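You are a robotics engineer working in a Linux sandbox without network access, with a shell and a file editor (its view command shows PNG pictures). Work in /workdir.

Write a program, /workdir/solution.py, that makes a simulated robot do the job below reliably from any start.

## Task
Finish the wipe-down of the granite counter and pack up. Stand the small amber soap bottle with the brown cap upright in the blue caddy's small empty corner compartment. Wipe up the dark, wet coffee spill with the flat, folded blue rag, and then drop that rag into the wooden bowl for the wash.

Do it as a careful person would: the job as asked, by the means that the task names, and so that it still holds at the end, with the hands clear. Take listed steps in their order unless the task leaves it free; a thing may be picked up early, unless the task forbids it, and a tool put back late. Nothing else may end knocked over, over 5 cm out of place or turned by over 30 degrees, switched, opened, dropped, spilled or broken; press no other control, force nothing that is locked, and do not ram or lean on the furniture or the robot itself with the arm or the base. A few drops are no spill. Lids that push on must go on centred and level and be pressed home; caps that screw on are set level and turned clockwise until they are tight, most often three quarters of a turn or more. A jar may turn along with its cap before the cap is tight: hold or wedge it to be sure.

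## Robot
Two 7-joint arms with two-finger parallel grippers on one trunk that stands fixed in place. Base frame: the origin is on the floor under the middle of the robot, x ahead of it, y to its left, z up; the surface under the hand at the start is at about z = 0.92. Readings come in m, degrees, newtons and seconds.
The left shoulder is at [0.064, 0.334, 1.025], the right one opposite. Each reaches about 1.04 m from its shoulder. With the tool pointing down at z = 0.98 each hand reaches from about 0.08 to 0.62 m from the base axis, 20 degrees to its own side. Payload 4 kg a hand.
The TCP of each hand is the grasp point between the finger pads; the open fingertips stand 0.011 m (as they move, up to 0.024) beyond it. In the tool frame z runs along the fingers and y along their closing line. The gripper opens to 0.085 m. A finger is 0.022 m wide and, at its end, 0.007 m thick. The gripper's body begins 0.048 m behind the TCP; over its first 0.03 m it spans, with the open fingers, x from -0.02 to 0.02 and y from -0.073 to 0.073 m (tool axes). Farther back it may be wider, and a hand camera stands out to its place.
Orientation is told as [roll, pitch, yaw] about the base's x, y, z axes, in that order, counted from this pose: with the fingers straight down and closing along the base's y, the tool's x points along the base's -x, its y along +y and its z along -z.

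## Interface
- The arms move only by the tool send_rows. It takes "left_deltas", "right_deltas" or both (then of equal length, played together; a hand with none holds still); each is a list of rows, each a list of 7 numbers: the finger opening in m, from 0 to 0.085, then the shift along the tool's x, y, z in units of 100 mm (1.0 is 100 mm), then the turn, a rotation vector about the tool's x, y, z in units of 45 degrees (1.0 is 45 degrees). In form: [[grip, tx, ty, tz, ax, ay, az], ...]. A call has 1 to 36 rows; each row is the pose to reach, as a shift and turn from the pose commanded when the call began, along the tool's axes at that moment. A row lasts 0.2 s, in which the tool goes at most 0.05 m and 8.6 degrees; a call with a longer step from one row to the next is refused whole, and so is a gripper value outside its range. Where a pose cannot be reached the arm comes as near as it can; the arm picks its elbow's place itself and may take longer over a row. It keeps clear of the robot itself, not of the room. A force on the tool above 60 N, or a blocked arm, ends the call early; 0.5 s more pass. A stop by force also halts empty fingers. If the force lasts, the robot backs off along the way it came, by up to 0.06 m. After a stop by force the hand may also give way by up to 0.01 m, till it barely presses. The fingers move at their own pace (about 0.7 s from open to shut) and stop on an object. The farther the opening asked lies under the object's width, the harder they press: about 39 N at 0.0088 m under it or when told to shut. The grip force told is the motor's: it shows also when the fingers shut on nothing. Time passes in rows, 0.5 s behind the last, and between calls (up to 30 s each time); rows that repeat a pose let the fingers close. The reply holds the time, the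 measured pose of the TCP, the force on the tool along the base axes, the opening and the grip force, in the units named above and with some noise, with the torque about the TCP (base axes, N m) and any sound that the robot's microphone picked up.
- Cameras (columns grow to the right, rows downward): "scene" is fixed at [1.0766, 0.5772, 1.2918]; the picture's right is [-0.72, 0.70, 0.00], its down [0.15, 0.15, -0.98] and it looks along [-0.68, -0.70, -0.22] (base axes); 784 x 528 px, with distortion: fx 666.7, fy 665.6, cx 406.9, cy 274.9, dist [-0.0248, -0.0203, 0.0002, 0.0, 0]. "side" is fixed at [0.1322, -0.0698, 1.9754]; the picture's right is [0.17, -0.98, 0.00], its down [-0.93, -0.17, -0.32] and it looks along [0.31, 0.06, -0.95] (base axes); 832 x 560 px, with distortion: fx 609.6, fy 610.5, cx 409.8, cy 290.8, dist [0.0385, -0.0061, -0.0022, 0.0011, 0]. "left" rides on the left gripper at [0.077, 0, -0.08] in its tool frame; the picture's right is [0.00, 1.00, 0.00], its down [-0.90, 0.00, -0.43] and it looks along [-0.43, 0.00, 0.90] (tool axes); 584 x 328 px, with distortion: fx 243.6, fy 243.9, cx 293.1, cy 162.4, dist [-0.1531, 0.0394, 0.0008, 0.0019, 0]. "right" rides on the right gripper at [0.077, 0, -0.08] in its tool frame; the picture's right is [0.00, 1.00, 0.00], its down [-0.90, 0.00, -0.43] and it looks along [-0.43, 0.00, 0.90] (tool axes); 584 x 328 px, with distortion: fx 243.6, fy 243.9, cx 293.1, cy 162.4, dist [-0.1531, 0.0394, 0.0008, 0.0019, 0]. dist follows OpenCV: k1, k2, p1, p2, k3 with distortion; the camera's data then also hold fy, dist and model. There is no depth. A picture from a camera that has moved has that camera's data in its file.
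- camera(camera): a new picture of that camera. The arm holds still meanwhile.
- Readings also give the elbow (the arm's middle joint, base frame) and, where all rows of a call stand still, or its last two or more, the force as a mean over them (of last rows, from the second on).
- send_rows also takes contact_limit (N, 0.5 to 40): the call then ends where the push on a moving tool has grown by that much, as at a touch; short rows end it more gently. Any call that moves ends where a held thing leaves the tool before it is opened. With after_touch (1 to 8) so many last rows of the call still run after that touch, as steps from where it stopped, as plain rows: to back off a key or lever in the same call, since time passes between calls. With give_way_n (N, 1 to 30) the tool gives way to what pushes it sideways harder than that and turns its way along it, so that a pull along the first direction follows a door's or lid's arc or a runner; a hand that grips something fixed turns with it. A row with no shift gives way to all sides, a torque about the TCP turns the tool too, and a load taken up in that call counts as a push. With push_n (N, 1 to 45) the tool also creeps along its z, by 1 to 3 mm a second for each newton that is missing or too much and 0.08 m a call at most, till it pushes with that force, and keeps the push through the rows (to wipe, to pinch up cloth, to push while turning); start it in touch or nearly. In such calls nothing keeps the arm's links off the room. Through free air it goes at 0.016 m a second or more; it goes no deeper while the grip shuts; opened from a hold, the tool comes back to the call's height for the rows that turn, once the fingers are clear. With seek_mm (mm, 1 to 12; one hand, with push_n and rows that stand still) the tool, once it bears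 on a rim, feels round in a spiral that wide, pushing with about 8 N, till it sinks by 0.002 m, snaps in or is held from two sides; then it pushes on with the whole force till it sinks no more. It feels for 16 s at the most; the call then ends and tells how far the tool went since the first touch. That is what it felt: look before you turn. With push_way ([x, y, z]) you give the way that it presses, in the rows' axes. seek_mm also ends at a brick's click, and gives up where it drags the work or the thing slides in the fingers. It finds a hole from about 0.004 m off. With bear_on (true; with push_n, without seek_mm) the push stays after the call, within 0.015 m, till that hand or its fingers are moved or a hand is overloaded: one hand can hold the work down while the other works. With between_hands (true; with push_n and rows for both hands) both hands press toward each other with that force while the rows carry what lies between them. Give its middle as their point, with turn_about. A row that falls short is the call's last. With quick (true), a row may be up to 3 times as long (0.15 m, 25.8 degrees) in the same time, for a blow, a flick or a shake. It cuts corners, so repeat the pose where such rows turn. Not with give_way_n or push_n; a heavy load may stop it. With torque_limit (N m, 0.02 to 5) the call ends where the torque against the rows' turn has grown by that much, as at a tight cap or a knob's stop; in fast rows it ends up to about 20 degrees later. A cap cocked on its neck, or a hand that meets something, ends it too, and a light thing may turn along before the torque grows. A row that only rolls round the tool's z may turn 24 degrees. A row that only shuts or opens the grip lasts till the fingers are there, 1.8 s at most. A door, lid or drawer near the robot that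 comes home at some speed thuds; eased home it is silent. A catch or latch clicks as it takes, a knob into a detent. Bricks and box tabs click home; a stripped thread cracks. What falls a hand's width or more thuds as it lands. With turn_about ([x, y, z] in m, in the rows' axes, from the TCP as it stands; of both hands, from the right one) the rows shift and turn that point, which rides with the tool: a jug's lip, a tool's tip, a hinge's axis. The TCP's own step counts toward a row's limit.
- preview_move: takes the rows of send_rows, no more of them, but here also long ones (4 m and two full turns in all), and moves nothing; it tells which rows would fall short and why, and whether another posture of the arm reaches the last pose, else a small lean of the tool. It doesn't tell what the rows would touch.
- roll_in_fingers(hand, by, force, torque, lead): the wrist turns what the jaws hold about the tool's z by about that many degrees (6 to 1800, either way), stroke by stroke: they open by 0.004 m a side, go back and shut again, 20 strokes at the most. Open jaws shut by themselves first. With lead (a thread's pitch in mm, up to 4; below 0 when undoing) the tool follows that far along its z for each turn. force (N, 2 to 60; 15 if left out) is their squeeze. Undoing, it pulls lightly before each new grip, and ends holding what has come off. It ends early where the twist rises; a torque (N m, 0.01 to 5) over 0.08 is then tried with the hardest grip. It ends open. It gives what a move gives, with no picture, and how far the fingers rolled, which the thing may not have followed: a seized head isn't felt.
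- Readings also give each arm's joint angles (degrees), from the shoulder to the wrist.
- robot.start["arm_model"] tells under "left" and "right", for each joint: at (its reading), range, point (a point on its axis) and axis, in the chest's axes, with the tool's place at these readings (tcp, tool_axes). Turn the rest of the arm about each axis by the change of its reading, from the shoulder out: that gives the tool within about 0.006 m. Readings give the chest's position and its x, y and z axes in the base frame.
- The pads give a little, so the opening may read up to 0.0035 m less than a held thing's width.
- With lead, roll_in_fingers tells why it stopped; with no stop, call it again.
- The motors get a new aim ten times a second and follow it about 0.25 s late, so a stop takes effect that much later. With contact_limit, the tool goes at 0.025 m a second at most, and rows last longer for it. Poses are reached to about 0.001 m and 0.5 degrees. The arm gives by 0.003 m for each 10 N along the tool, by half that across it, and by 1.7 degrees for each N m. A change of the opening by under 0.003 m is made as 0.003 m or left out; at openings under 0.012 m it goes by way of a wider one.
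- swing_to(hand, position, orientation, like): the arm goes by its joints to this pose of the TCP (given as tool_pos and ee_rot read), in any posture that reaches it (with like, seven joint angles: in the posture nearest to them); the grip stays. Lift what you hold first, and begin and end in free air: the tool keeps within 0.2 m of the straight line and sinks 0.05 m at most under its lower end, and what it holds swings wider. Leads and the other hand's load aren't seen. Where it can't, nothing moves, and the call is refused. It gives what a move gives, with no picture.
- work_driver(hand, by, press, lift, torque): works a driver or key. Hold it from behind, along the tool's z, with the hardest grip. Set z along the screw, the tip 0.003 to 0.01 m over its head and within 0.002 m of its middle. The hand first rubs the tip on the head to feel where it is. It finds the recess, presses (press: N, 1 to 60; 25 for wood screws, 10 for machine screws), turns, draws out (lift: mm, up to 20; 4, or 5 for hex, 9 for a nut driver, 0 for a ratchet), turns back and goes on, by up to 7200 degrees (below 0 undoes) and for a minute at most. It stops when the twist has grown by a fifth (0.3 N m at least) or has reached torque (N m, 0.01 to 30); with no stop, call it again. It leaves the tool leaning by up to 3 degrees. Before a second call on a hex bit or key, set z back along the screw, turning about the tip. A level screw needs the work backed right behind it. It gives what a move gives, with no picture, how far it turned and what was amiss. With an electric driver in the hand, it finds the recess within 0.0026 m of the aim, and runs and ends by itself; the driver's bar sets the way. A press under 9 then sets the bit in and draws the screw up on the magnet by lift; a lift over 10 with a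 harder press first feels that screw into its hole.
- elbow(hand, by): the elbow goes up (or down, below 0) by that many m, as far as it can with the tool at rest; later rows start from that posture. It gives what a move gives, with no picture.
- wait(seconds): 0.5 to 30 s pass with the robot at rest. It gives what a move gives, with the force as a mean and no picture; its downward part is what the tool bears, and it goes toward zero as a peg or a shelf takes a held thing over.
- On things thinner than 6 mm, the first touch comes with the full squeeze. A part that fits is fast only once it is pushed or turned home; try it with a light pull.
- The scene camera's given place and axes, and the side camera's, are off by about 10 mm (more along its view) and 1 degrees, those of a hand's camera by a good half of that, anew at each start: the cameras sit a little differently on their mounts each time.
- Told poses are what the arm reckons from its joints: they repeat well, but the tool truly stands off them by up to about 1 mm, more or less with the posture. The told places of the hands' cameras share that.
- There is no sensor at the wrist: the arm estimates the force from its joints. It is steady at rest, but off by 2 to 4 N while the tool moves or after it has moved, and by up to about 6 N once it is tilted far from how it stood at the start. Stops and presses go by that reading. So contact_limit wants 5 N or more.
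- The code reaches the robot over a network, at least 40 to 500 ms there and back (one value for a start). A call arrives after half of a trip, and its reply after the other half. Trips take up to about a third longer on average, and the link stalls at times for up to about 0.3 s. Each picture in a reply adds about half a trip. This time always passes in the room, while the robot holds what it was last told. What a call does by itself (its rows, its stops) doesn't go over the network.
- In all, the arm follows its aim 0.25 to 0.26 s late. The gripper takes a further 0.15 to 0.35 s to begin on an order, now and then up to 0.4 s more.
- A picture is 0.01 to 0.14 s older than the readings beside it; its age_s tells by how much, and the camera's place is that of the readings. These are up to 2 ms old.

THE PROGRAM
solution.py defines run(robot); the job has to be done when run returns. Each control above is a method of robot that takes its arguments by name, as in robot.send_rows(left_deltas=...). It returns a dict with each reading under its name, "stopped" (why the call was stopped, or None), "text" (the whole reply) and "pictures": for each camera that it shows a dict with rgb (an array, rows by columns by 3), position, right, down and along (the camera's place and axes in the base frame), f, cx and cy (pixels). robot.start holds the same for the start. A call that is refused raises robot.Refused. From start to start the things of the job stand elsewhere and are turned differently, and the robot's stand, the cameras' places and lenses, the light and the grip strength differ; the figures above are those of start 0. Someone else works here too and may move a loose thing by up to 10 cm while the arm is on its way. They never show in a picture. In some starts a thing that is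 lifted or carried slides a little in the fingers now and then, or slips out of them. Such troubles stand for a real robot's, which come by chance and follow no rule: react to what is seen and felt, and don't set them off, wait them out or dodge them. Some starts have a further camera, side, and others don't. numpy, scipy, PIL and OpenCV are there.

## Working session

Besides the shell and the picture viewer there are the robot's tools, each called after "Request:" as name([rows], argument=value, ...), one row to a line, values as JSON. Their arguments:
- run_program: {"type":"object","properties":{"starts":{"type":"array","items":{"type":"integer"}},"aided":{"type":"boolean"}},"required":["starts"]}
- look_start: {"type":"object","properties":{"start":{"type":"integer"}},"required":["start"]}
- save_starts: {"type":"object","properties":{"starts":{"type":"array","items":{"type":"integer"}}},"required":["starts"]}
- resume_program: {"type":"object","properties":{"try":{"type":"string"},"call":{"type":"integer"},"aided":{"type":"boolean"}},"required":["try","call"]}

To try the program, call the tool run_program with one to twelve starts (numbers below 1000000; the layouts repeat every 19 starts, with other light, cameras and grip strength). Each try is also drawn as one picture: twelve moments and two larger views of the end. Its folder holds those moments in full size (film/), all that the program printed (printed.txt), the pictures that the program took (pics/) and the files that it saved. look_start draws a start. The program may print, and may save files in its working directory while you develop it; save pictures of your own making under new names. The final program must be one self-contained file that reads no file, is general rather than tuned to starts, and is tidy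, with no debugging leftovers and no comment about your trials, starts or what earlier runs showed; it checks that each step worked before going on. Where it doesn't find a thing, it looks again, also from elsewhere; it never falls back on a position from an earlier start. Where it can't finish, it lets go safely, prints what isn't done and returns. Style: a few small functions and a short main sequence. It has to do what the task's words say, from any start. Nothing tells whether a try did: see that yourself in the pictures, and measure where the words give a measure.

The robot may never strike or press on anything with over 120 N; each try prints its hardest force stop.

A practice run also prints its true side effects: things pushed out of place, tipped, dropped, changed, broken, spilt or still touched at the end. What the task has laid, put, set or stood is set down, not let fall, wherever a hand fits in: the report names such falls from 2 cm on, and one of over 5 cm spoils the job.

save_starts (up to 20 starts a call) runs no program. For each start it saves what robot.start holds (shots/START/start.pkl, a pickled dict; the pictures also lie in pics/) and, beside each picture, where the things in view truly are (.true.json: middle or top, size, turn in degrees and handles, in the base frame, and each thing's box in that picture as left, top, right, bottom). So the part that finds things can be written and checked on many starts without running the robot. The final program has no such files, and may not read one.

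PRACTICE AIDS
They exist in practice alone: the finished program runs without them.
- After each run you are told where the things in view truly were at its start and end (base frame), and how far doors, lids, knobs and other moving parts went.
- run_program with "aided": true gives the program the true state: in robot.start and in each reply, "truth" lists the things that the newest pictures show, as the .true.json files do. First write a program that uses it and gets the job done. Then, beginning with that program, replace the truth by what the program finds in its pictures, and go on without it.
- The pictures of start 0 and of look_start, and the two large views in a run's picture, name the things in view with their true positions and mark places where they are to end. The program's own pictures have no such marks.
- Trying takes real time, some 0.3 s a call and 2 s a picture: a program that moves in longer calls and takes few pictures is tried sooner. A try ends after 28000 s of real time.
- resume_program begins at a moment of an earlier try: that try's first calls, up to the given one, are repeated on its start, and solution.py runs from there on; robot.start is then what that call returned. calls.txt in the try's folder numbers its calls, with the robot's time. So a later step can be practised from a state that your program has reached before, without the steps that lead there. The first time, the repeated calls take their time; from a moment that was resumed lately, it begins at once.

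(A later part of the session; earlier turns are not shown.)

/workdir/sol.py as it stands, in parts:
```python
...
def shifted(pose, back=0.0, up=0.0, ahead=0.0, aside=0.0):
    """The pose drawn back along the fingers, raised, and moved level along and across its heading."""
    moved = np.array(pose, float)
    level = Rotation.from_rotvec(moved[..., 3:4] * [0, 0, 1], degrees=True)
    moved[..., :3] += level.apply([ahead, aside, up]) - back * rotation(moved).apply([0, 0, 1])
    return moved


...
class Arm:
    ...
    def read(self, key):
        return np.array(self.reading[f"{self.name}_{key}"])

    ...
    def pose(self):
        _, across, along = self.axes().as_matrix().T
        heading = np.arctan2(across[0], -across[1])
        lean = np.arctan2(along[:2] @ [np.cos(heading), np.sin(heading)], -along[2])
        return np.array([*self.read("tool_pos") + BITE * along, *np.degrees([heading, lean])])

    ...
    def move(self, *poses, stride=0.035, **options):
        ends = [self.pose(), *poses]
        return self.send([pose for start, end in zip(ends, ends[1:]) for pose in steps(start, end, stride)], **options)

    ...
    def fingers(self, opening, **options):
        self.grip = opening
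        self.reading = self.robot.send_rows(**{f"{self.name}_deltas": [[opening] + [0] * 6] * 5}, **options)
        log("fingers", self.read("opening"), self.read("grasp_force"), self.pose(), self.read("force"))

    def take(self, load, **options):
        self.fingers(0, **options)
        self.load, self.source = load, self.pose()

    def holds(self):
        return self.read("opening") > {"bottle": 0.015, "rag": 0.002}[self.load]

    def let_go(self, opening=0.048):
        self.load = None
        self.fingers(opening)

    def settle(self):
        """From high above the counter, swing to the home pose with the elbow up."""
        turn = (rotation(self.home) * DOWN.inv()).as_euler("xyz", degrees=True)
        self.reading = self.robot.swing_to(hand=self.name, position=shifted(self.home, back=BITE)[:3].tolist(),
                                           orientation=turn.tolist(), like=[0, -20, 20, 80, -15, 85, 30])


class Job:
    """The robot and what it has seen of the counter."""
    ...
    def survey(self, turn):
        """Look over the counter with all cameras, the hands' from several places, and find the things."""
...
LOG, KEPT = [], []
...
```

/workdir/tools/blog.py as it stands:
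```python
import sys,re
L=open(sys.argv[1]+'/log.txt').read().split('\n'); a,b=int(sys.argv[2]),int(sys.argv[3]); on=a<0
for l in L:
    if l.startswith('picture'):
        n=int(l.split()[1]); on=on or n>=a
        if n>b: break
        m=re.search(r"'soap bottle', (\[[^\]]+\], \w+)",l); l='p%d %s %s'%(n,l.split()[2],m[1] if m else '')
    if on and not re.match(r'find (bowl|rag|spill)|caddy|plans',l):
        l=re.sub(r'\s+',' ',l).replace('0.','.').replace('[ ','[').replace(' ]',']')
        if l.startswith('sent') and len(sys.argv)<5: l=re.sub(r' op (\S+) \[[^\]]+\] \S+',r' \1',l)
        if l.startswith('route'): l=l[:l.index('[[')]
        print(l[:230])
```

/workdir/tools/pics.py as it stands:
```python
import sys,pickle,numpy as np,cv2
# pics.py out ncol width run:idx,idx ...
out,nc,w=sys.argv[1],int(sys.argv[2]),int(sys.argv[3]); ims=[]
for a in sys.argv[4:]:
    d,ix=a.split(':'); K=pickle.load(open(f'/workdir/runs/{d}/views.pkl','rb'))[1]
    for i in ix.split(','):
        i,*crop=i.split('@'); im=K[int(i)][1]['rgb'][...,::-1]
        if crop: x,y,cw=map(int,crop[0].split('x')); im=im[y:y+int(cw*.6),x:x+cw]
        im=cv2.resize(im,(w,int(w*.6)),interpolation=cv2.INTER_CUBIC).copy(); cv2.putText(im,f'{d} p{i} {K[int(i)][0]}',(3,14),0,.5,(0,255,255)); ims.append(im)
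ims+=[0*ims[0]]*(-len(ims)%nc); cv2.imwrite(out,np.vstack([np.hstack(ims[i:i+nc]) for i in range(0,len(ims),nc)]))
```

```bash
cd /workdir; cat runs/009_start21/probe.txt
```

```text
['stopped', 'text', 'time_s', 'left_tool_pos', 'left_ee_rot', 'left_force', 'left_torque', 'left_opening', 'left_grasp_force', 'left_joint angles', 'left_elbow', 'right_tool_pos', 'right_ee_rot', 'right_force', 'right_torque', 'right_opening', 'right_grasp_force', 'right_joint angles', 'right_elbow', "right joints allow a turn about the tool's z of", 'chest position', 'chest axes', 'truth', 'pictures', 'arm_model'] | t88 z1.10 [-2, -5, -66]/1/-122/29.9 | t89 z1.14 [-2, -5, -67]/1/-122/29.9 | t90 z1.18 [-2, -4, -187]/1/-127/0.0LOST
```

```bash
cd /workdir; cat > tools/e8.py <<'E'


def run(robot):
    job = Job(robot)
    for arm in job.arms:
        arm.reading = robot.send_rows(**{f"{arm.name}_deltas": [[0.085, 0, 0, -0.35 * k, 0, 0, 0] for k in (1, 2)]})
        arm.settle()
    T = lambda r: [t for t in r.get("truth", []) if t["name"] == "soap bottle"][0]
    arm = job.arms[1]; out = []
    c = np.array(T(robot.start)["centre"])
    arm.move(shifted(np.array([c[0], c[1], 1.054, 40, 50.0]), 0.09, 0.1))
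    try:
      for lean, deep, z in [(60, .009, 1.055), (43, 0, 1.054), (43, .009, 1.057)] * 4:
        t = T(arm.reading); c = np.array(t["centre"])
        if t["tilt"] > 5: break
        g = shifted(np.array([c[0], c[1], z, 40, lean]), -deep)
        arm.fingers(0.046)
        arm.move(shifted(g, 0.06, 0.06), shifted(g, 0.06)); arm.move(g, stride=0.02)
        arm.take("bottle"); o = []
        def rep():
            t = T(arm.reading); d = np.array(t["centre"]) - arm.pose()[:3]
            o.append(f"{d[2]*1e3:.0f}/{t['tilt']}/{t['yaw']:.0f}/{arm.read('opening')*1e3:.1f}" + (f"LOST@{arm.pose()[2]:.2f}" if arm.reading['stopped'] else ""))
        rep()
        for x, y, up in [(c[0], c[1], .012), (.62, 0, .06), (.62, 0, .125), (.65, -.07, .125), (.62, 0, .125), (.62, 0, .02)]:
            p = shifted(g, up=up); p[:2] = x, y
            arm.move(p, stride=0.025); rep()
            if not arm.holds():
                break
        out.append(f"{lean} {deep} t{arm.reading['time_s']:.0f} F{arm.read('grasp_force')}: " + " ".join(o))
        if arm.holds():
            arm.move(shifted(p, up=-0.025), stride=0.005, contact_limit=7)
        arm.let_go(); arm.move(shifted(arm.pose(), 0.06, 0.03))
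      out.append(str(T(arm.reading)))
      if T(arm.reading)["tilt"] > 5:
          arm.move(shifted(arm.pose(), up=0.1), arm.home); job.survey(0)
    finally:
        open("probe.txt", "w").write("\n".join(out))
        pickle.dump((robot.start["pictures"], KEPT), open("views.pkl", "wb"))
E
cat sol.py tools/e8.py > solution.py
```

```text
(no output)
```

Request:
run_program(starts=[21,40,31], aided=true)

```text
start 21: the program ran to its end; ended at 209 s after 109 calls; force stops 0; side effects: none; picture: runs/010_start21/film.png
truly, at the start (base frame, m): soap bottle middle [0.581, 0.073, 0.99], turned -45.0 degrees; small caddy well top [0.534, 0.213, 0.924], turned -6.0 degrees; microfibre rag middle [0.798, 0.034, 0.929], its own corners [[0.805, -0.03, 0.942], [0.736, -0.004, 0.935], [0.734, -0.004, 0.931], [0.807, -0.028, 0.938]], 20% lying open; wooden bowl middle [0.682, -0.22, 0.946], turned -24.0 degrees; window spray nozzle middle [0.496, 0.314, 1.166], turned to -0.0 degrees (shut -90.0, open 0.0); microfibre rag middle [0.453, -0.232, 0.927], its own corners [[0.521, -0.201, 0.933], [0.512, -0.174, 0.929], [0.519, -0.174, 0.923], [0.517, -0.188, 0.935]], 26% lying open; window spray trigger middle [0.511, 0.315, 1.137], turned to -0.0 degrees (shut 0.0, open 17.0); flip lid middle [0.581, 0.073, 1.067], turned to -0.0 degrees (shut 0.0, open 150.0); cap middle [0.581, 0.073, 1.055], turned -45.0 degrees; window spray head middle [0.54, 0.317, 1.061], turned 4.0 degrees; used dryer sheet middle [0.485, 0.061, 0.925], its own corners [[0.453, -0.053, 0.933], [0.544, -0.035, 0.92], [0.506, 0.143, 0.955], [0.525, 0.133, 0.932]], 62% lying open; degreaser spray nozzle middle [0.616, 0.275, 1.166], turned to -90.0 degrees (shut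 -90.0, open 0.0); degreaser spray trigger middle [0.619, 0.287, 1.139], turned to -0.0 degrees (shut 0.0, open 17.0); window spray bottle middle [0.548, 0.318, 1.032], turned 4.0 degrees; degreaser spray head middle [0.624, 0.308, 1.058], turned 76.0 degrees; box flap middle [0.656, 0.228, 1.056], turned to -0.0 degrees (shut 0.0, open 170.0)
truly, at the end (base frame, m): soap bottle middle [0.69, -0.072, 0.945], turned -135.0 degrees; small caddy well top [0.534, 0.213, 0.924], turned -6.0 degrees; microfibre rag middle [0.798, 0.034, 0.929], its own corners [[0.805, -0.03, 0.942], [0.736, -0.004, 0.935], [0.734, -0.004, 0.931], [0.807, -0.028, 0.938]], 20% lying open; wooden bowl middle [0.682, -0.22, 0.946], turned -24.0 degrees; window spray nozzle middle [0.496, 0.314, 1.166], turned to -0.0 degrees (shut -90.0, open 0.0); window spray trigger middle [0.511, 0.315, 1.137], turned to -0.0 degrees (shut 0.0, open 17.0); window spray head middle [0.54, 0.317, 1.061], turned 4.0 degrees; degreaser spray nozzle middle [0.616, 0.275, 1.166], turned to -90.0 degrees (shut -90.0, open 0.0); degreaser spray head middle [0.624, 0.308, 1.058], turned 76.0 degrees; degreaser spray trigger middle [0.619, 0.287, 1.139], turned to -0.0 degrees (shut 0.0, open 17.0); refill spray nozzle middle [0.666, 0.294, 1.195], turned to -0.0 degrees (shut -90.0, open 0.0); refill spray trigger middle [0.678, 0.295, 1.167], turned to -0.0 degrees (shut 0.0, open 17.0); window spray bottle middle [0.548, 0.318, 1.032], turned 4.0 degrees; refill spray head middle [0.701, 0.296, 1.121], turned 4.0 degrees; countertop bin middle [0.515, -0.555, 0.995], turned 0.0 degrees; degreaser spray bottle middle [0.625, 0.313, 1.031], turned 76.0 degrees
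truly, parts that move: window spray nozzle turns from -90 (shut) to 0 (open) degrees: -0 at the start, -0 to -0 on the way, -0 at the end; window spray trigger turns from 0 (shut) to 17 (open) degrees: -0 at the start, -0 to -0 on the way, -0 at the end; flip lid turns from 0 (shut) to 150 (open) degrees: -0 at the start, -0 to 0.3 on the way, 0 at the end; degreaser spray nozzle turns from -90 (shut) to 0 (open) degrees: -90 at the start, -90 to -90 on the way, -90 at the end; degreaser spray trigger turns from 0 (shut) to 17 (open) degrees: -0 at the start, -0 to -0 on the way, -0 at the end; box flap turns from 0 (shut) to 170 (open) degrees: -0 at the start, -0 to -0 on the way, -0 at the end; refill spray nozzle turns from -90 (shut) to 0 (open) degrees: -0 at the start, -0 to -0 on the way, -0 at the end; refill spray trigger turns from 0 (shut) to 17 (open) degrees: -0 at the start, -0 to -0 on the way, -0 at the end

start 40: the program ran to its end; ended at 176 s after 103 calls; force stops 0; side effects: none; picture: runs/010_start40/film.png
truly, at the start (base frame, m): soap bottle middle [0.581, 0.073, 0.99], turned -45.0 degrees; small caddy well top [0.534, 0.213, 0.924], turned -6.0 degrees; microfibre rag middle [0.798, 0.034, 0.929], its own corners [[0.805, -0.03, 0.942], [0.736, -0.004, 0.935], [0.734, -0.004, 0.931], [0.807, -0.028, 0.938]], 20% lying open; wooden bowl middle [0.682, -0.22, 0.946], turned -24.0 degrees; window spray nozzle middle [0.496, 0.314, 1.166], turned to -0.0 degrees (shut -90.0, open 0.0); microfibre rag middle [0.453, -0.232, 0.927], its own corners [[0.521, -0.201, 0.933], [0.512, -0.174, 0.929], [0.519, -0.174, 0.923], [0.517, -0.188, 0.935]], 26% lying open; window spray trigger middle [0.511, 0.315, 1.137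], turned to -0.0 degrees (shut 0.0, open 17.0); window spray head middle [0.54, 0.317, 1.061], turned 4.0 degrees; flip lid middle [0.581, 0.073, 1.067], turned to -0.0 degrees (shut 0.0, open 150.0); cap middle [0.581, 0.073, 1.055], turned -45.0 degrees; degreaser spray nozzle middle [0.616, 0.275, 1.166], turned to -90.0 degrees (shut -90.0, open 0.0); degreaser spray trigger middle [0.619, 0.287, 1.139], turned to -0.0 degrees (shut 0.0, open 17.0); used dryer sheet middle [0.485, 0.061, 0.925], its own corners [[0.453, -0.053, 0.933], [0.544, -0.035, 0.92], [0.506, 0.143, 0.955], [0.525, 0.133, 0.932]], 62% lying open; degreaser spray head middle [0.624, 0.308, 1.058], turned 76.0 degrees; window spray bottle middle [0.548, 0.318, 1.032], turned 4.0 degrees; refill spray nozzle middle [0.666, 0.294, 1.195], turned to -0.0 degrees (shut -90.0, open 0.0)
truly, at the end (base frame, m): soap bottle middle [0.606, 0.077, 0.945], turned 9.0 degrees; small caddy well top [0.534, 0.213, 0.924], turned -6.0 degrees; microfibre rag middle [0.798, 0.034, 0.929], its own corners [[0.805, -0.03, 0.942], [0.736, -0.004, 0.935], [0.734, -0.004, 0.931], [0.807, -0.028, 0.938]], 20% lying open; wooden bowl middle [0.682, -0.22, 0.946], turned -24.0 degrees; window spray nozzle middle [0.496, 0.315, 1.166], turned to -0.0 degrees (shut -90.0, open 0.0); window spray trigger middle [0.511, 0.316, 1.137], turned to -0.0 degrees (shut 0.0, open 17.0); window spray head middle [0.54, 0.318, 1.061], turned 4.0 degrees; degreaser spray nozzle middle [0.616, 0.275, 1.166], turned to -90.0 degrees (shut -90.0, open 0.0); degreaser spray head middle [0.624, 0.308, 1.058], turned 76.0 degrees; degreaser spray trigger middle [0.619, 0.287, 1.139], turned to -0.0 degrees (shut 0.0, open 17.0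); refill spray nozzle middle [0.666, 0.294, 1.195], turned to -0.0 degrees (shut -90.0, open 0.0); refill spray trigger middle [0.679, 0.295, 1.167], turned to -0.0 degrees (shut 0.0, open 17.0); window spray bottle middle [0.548, 0.318, 1.032], turned 4.0 degrees; refill spray head middle [0.701, 0.297, 1.121], turned 4.0 degrees; countertop bin middle [0.515, -0.555, 0.995], turned 0.0 degrees; degreaser spray bottle middle [0.625, 0.313, 1.031], turned 76.0 degrees
truly, parts that move: window spray nozzle turns from -90 (shut) to 0 (open) degrees: -0 at the start, -0 to -0 on the way, -0 at the end; window spray trigger turns from 0 (shut) to 17 (open) degrees: -0 at the start, -0 to -0 on the way, -0 at the end; flip lid turns from 0 (shut) to 150 (open) degrees: -0 at the start, -0 to 0.1 on the way, 0 at the end; degreaser spray nozzle turns from -90 (shut) to 0 (open) degrees: -90 at the start, -90 to -90 on the way, -90 at the end; degreaser spray trigger turns from 0 (shut) to 17 (open) degrees: -0 at the start, -0 to -0 on the way, -0 at the end; refill spray nozzle turns from -90 (shut) to 0 (open) degrees: -0 at the start, -0 to -0 on the way, -0 at the end; refill spray trigger turns from 0 (shut) to 17 (open) degrees: -0 at the start, -0 to -0 on the way, -0 at the end; box flap turns from 0 (shut) to 170 (open) degrees: -0 at the start, -0 to -0 on the way, -0 at the end

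start 31: the program ran to its end; ended at 276 s after 161 calls; force stops 0; side effects: none; picture: runs/010_start31/film.png
truly, at the start (base frame, m): soap bottle middle [0.696, 0.068, 0.99], turned 156.0 degrees; small caddy well top [0.534, 0.213, 0.924], turned -6.0 degrees; microfibre rag middle [0.798, 0.034, 0.929], its own corners [[0.805, -0.03, 0.942], [0.736, -0.004, 0.935], [0.734, -0.004, 0.931], [0.807, -0.028, 0.938]], 20% lying open; wooden bowl middle [0.73, -0.189, 0.946], turned 16.0 degrees; window spray trigger middle [0.511, 0.315, 1.137], turned to -0.0 degrees (shut 0.0, open 17.0); window spray head middle [0.54, 0.317, 1.061], turned 4.0 degrees; microfibre rag middle [0.453, -0.232, 0.927], its own corners [[0.521, -0.201, 0.933], [0.512, -0.174, 0.929], [0.519, -0.174, 0.923], [0.517, -0.188, 0.935]], 26% lying open; used dryer sheet middle [0.485, 0.061, 0.925], its own corners [[0.453, -0.053, 0.933], [0.544, -0.035, 0.92], [0.506, 0.143, 0.955], [0.525, 0.133, 0.932]], 62% lying open; degreaser spray nozzle middle [0.616, 0.275, 1.166], turned to -90.0 degrees (shut -90.0, open 0.0); degreaser spray trigger middle [0.619, 0.287, 1.139], turned to -0.0 degrees (shut 0.0, open 17.0); window spray bottle middle [0.548, 0.318, 1.032], turned 4.0 degrees; degreaser spray head middle [0.624, 0.308, 1.058], turned 76.0 degrees; box flap middle [0.656, 0.228, 1.056], turned to -0.0 degrees (shut 0.0, open 170.0); cleaning caddy middle [0.621, 0.257, 1.002], turned -6.0 degrees; refill spray nozzle middle [0.666, 0.294, 1.195], turned to -0.0 degrees (shut -90.0, open 0.0); dusting mitt middle [0.654, 0.187, 0.971]
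truly, at the end (base frame, m): soap bottle middle [0.611, -0.007, 0.99], turned 160.0 degrees; small caddy well top [0.534, 0.213, 0.924], turned -6.0 degrees; microfibre rag middle [0.798, 0.034, 0.929], its own corners [[0.805, -0.03, 0.942], [0.736, -0.004, 0.935], [0.734, -0.004, 0.931], [0.807, -0.028, 0.938]], 20% lying open; wooden bowl middle [0.73, -0.189, 0.946], turned 16.0 degrees; flip lid middle [0.611, -0.006, 1.067], turned to -0.0 degrees (shut 0.0, open 150.0); cap middle [0.611, -0.007, 1.055], turned 160.0 degrees; window spray nozzle middle [0.496, 0.314, 1.166], turned to -0.0 degrees (shut -90.0, open 0.0); used dryer sheet middle [0.485, 0.061, 0.925], its own corners [[0.453, -0.053, 0.933], [0.544, -0.035, 0.92], [0.506, 0.143, 0.955], [0.525, 0.133, 0.932]], 62% lying open; window spray trigger middle [0.511, 0.315, 1.137], turned to -0.0 degrees (shut 0.0, open 17.0); window spray head middle [0.54, 0.317, 1.061], turned 4.0 degrees; dusting mitt middle [0.654, 0.187, 0.971]; box flap middle [0.656, 0.228, 1.056], turned to -0.0 degrees (shut 0.0, open 170.0); eraser box middle [0.656, 0.228, 0.989], turned -6.0 degrees; degreaser spray nozzle middle [0.616, 0.275, 1.166], turned to -90.0 degrees (shut -90.0, open 0.0); surface spray nozzle middle [0.827, 0.161, 1.131], turned to -0.0 degrees (shut -90.0, open 0.0); surface spray trigger middle [0.821, 0.172, 1.103], turned to -0.0 degrees (shut 0.0, open 17.0)
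truly, parts that move: window spray trigger turns from 0 (shut) to 17 (open) degrees: -0 at the start, -0 to -0 on the way, -0 at the end; degreaser spray nozzle turns from -90 (shut) to 0 (open) degrees: -90 at the start, -90 to -90 on the way, -90 at the end; degreaser spray trigger turns from 0 (shut) to 17 (open) degrees: -0 at the start, -0 to -0 on the way, -0 at the end; box flap turns from 0 (shut) to 170 (open) degrees: -0 at the start, -0 to -0 on the way, -0 at the end; refill spray nozzle turns from -90 (shut) to 0 (open) degrees: -0 at the start, -0 to -0 on the way, -0 at the end; refill spray trigger turns from 0 (shut) to 17 (open) degrees: -0 at the start, -0 to -0 on the way, -0 at the end; flip lid turns from 0 (shut) to 150 (open) degrees: -0 at the start, -0 to 0.2 on the way, -0 at the end; surface spray nozzle turns from -90 (shut) to 0 (open) degrees: -0 at the start, -0 to -0 on the way, -0 at the end
```

```bash
cd /workdir; for s in 21 40 31; do echo == $s; cat runs/010_start$s/probe.txt; echo; done
```

```text
== 21
60 0.009 t39 F18.0: -60/0/-45/29.9 -61/1/-45/29.6 -61/1/-45/29.6 -61/0/-43/29.6 -62/1/-41/29.6 -62/1/-40/29.6 -62/1/-40/29.6
43 0 t64 F19.8: -68/0/-38/29.6 -68/1/-38/29.6 -68/0/-38/29.6 -68/0/-38/29.6 -68/0/-38/29.6 -68/0/-38/29.6 -68/1/-38/29.6
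43 0.009 t87 F19.9: -65/0/-43/29.9 -64/2/-42/29.6 -65/1/-42/29.6 -65/1/-42/29.6 -67/1/-39/29.6 -66/1/-39/29.6 -66/1/-39/29.6
60 0.009 t110 F20.0: -62/0/-39/29.6 -62/1/-40/29.6 -61/1/-39/29.6 -62/0/-39/29.6 -62/1/-39/29.6 -66/1/-38/29.6 -66/1/-38/29.6
43 0 t133 F18.9: -67/0/-37/29.9 -68/0/-37/29.9 -68/0/-37/29.9 -68/0/-37/29.9 -68/0/-36/29.9 -68/0/-37/29.9 -68/1/-36/29.9
43 0.009 t156 F19.6: -63/1/-39/29.6 -63/1/-39/29.6 -64/0/-39/29.6 -64/1/-39/29.6 -63/0/-39/29.6 -64/1/-39/29.6 -64/1/-39/29.6
60 0.009 t175 F14.6: -61/0/-40/29.6 -62/1/-40/29.6 -62/1/-40/29.6 -228/88/-129/0.0LOST@1.18
{'name': 'soap bottle', 'centre': [0.69, -0.072, 0.945], 'size': [0.052, 0.051, 0.141], 'yaw': -135.0, 'tilt': 91, 'foot_top_z': [0.912, 0.978]}
== 40
60 0.009 t37 F20.7: -61/0/-45/29.9 -62/1/-46/29.9 -61/1/-45/29.9 -61/1/-45/29.9 -61/1/-45/29.9 -61/1/-45/29.9 -62/1/-42/29.6
43 0 t52 F16.4: -69/0/-39/29.6 -68/1/-39/29.6 -125/0/-39/0.0LOST@1.12
43 0.009 t70 F21.7: -65/1/-43/29.9 -65/1/-43/29.6 -65/1/-43/29.9 -65/1/-43/29.9 -65/1/-43/29.9 -65/1/-43/29.9 -65/1/-43/29.9
60 0.009 t91 F21.8: -61/0/-43/29.6 -62/1/-43/29.6 -62/0/-43/29.6 -61/1/-43/29.6 -61/0/-43/29.6 -62/1/-43/29.6 -62/1/-43/29.6
43 0 t111 F22.1: -68/0/-40/29.9 -68/1/-40/29.9 -68/1/-40/29.9 -68/0/-40/29.9 -68/0/-40/29.9 -68/0/-40/29.9 -68/1/-40/29.9
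43 0.009 t129 F19.6: -65/0/-44/30.4 -65/1/-45/29.9 -65/1/-45/29.9 -66/0/-42/29.6 -65/1/-42/29.6 -65/1/-42/29.6 -66/1/-42/29.6
60 0.009 t145 F17.3: -62/0/-42/29.6 -62/1/-42/29.6 -166/90/8/0.0LOST@1.11
{'name': 'soap bottle', 'centre': [0.606, 0.077, 0.945], 'size': [0.052, 0.051, 0.141], 'yaw': 9.0, 'tilt': 90, 'foot_top_z': [0.908, 0.981]}
== 31
60 0.009 t37 F42.5: -61/0/157/30.0 -61/1/157/30.0 -61/1/157/30.0 -61/1/157/30.0 -61/1/157/30.0 -61/1/157/30.0 -61/1/157/30.0
43 0 t58 F42.2: -68/0/154/30.5 -68/1/154/30.5 -68/1/154/30.5 -68/0/154/30.5 -68/0/154/30.5 -68/1/154/30.5 -68/0/154/30.5
43 0.009 t78 F42.6: -64/0/159/30.0 -64/1/158/30.0 -64/0/158/30.0 -64/1/159/30.0 -65/1/159/30.0 -64/0/158/30.0 -64/1/159/30.0
60 0.009 t99 F42.9: -61/0/160/30.0 -61/1/160/30.0 -61/1/160/30.0 -62/1/160/30.0 -61/1/160/30.0 -62/1/160/30.0 -61/1/160/30.0
43 0 t119 F42.8: -67/0/156/30.0 -68/1/156/30.0 -68/1/157/30.0 -68/1/156/30.0 -68/0/156/30.0 -68/1/156/30.0 -68/1/156/30.0
43 0.009 t141 F41.5: -64/0/160/30.0 -64/2/160/30.0 -65/2/160/30.0 -65/2/160/30.0 -65/2/160/30.0 -65/1/159/30.0 -65/2/160/30.0
60 0.009 t164 F42.7: -61/0/161/29.7 -62/1/161/29.7 -61/1/161/29.7 -62/1/161/29.7 -61/1/161/29.7 -62/1/161/29.7 -61/1/161/29.7
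43 0 t185 F42.8: -67/0/157/30.5 -67/1/157/30.5 -68/0/157/30.5 -68/1/157/30.5 -68/1/157/30.5 -67/1/157/30.5 -68/0/157/30.5
43 0.009 t206 F43.2: -65/0/160/30.0 -65/1/159/30.0 -66/1/160/30.0 -66/1/160/30.0 -66/1/159/30.0 -66/1/159/30.0 -65/1/159/30.0
60 0.009 t229 F43.0: -61/0/161/30.0 -62/1/161/30.0 -62/1/161/30.0 -62/1/161/30.0 -62/1/162/30.0 -62/1/161/30.0 -61/1/161/30.0
43 0 t250 F43.3: -68/0/157/30.5 -67/1/157/30.5 -68/0/156/30.5 -69/0/156/30.5 -69/0/157/30.5 -68/1/157/30.5 -68/0/157/30.5
43 0.009 t271 F43.0: -64/0/160/30.0 -64/2/160/30.0 -64/1/161/30.0 -64/1/160/30.0 -65/1/160/30.0 -65/1/160/30.0 -64/1/161/30.0
{'name': 'soap bottle', 'centre': [0.611, -0.007, 0.99], 'size': [0.052, 0.051, 0.141], 'yaw': 160.0, 'tilt': 0, 'foot_top_z': [0.92, 1.061]}
```

```bash
cd /workdir
python3 tools/pics.py out/g.png 4 400 010_start21:0,1,3,4,5,6,7,2 010_start40:0,1,3,4,5,6,7,2; python3 tools/blog.py runs/006_start7 25 29 q | tail -12
```

```text
find bottle [.907 .2] .971
sent right [.874 .149 1.056 57. 88.] -> [.874 .15 1.056 56.995 88.332] F [3.3 -1.9 .5] op .046 [6. 72.2 -4.7 45.9 -84.2 26.6 128.3] 216.500 None 
p27 right [.902, .196, .99], 0
find bottle [.907 .201] 1.820
sent right [.907 .201 1.054 57. 88.] -> [.906 .2 1.055 57.099 87.8] F [2. -3.2 1.4] op .0464 [17.7 79.8 -26.3 19.1 -71.2 31.2 99.8] 219.100 None 
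fingers .03 3.1 [.906 .201 1.054 57.203 87.606] [1.7 -2.4 1.3]
p28 right [.903, .196, .991], 1
sent right [.907 .201 1.066 57. 88.] -> [.908 .201 1.062 57.097 87.907] F [2.2 -2.3 -1.8] op .03 [18.2 79.9 -25.2 17.3 -7.1 31.8 97.] 224.200 None 
route right [.533 .211 1.184 42. 88.] cost .955 clear -.002 
sent right [.672 .077 1.373 35.297 87.979] -> [.67 .078 1.376 35.102 88.203] F [1.6 -1. -.9] op .03 [6.5 18. -36.4 83.1 -43.2 -9.7 53.3] 245.200 None 
sent right [.533 .211 1.184 42. 88.] -> [.533 .212 1.184 41.703 87.704] F [1.9 -1.8 -.7] op .03 [19.7 34.4 -51.3 107. -28.6 -52.6 45.8] 248.100 None 
p29 scene [.528, .208, 1.12], 0
```

View /workdir/out/g.png

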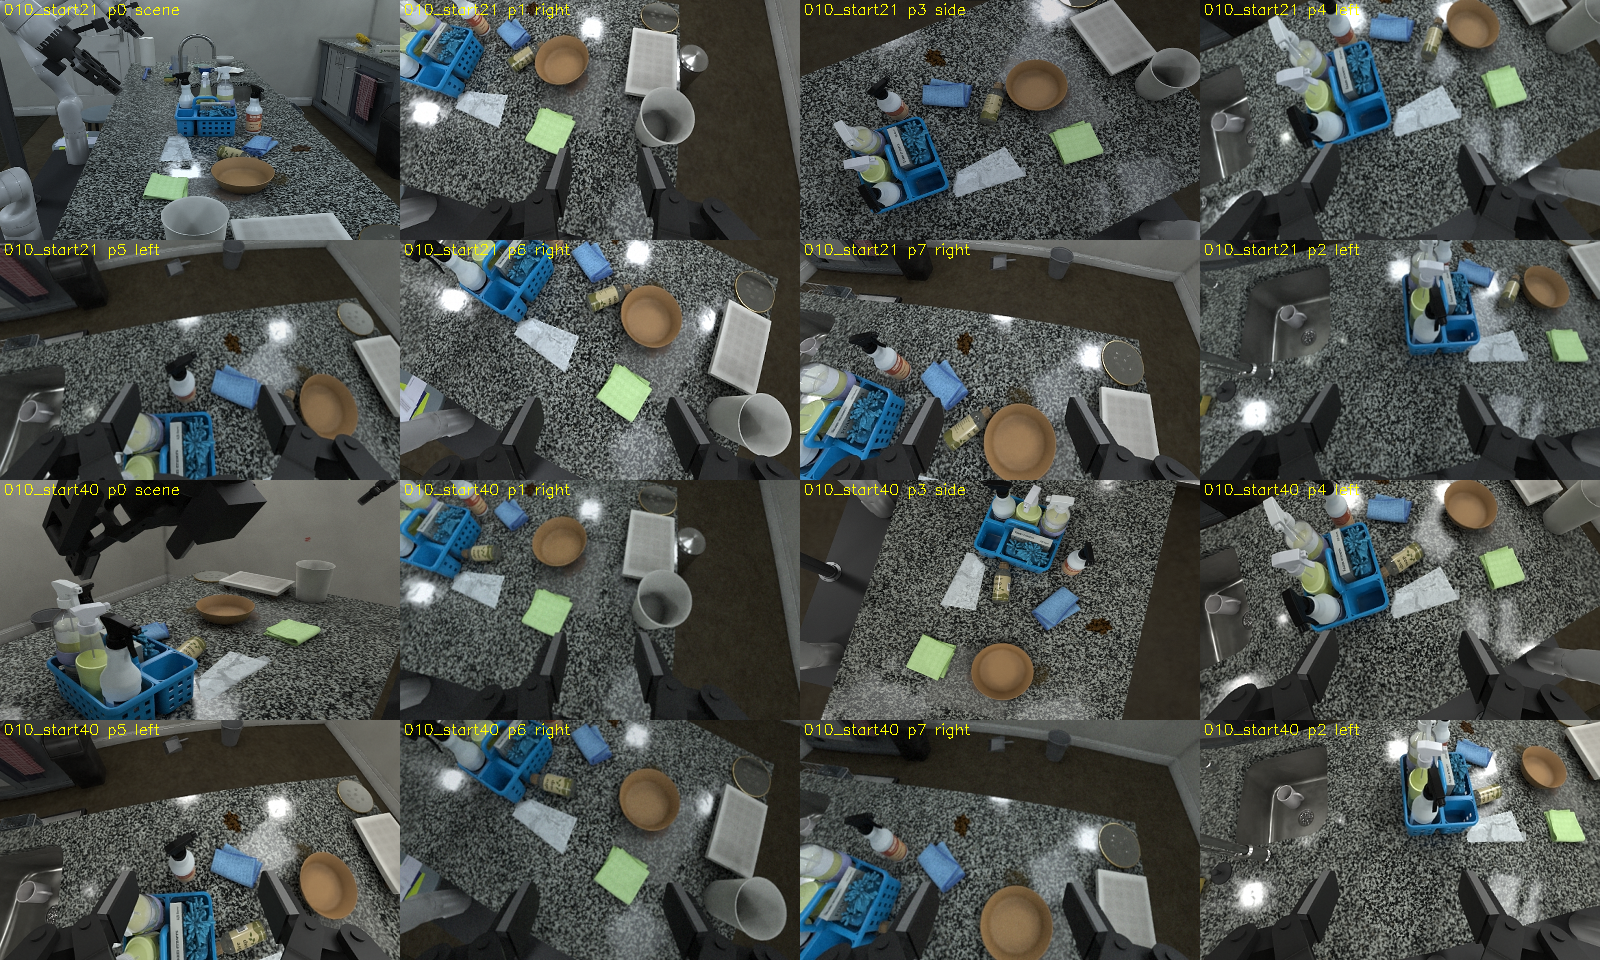

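```bash
cd /workdir; ls; ls tools runs
```

```text
out
pics
runs
shots
sol.py
solution.py
start0
tools
runs:
002_start1
003_start6
004_start0
004_start10
004_start13
004_start3
004_start7
005_start0
006_start20
006_start21
006_start29
006_start3
006_start32
006_start7
007_start21
008_start21
009_start21
010_start21
010_start31
010_start40

tools:
base.py
blog.py
chk.py
col.py
crop.py
data.py
dbg.py
e1.py
e2.py
e3.py
e5.py
e6.py
e7.py
e8.py
grid.py
kin.py
mont.py
pc.py
pics.py
prof.py
rect.py
rep.py
summ.py
t1.py
t2.py
tc.py
tc2.py
tf.py
tp.py
tq.py
tq2.py
```

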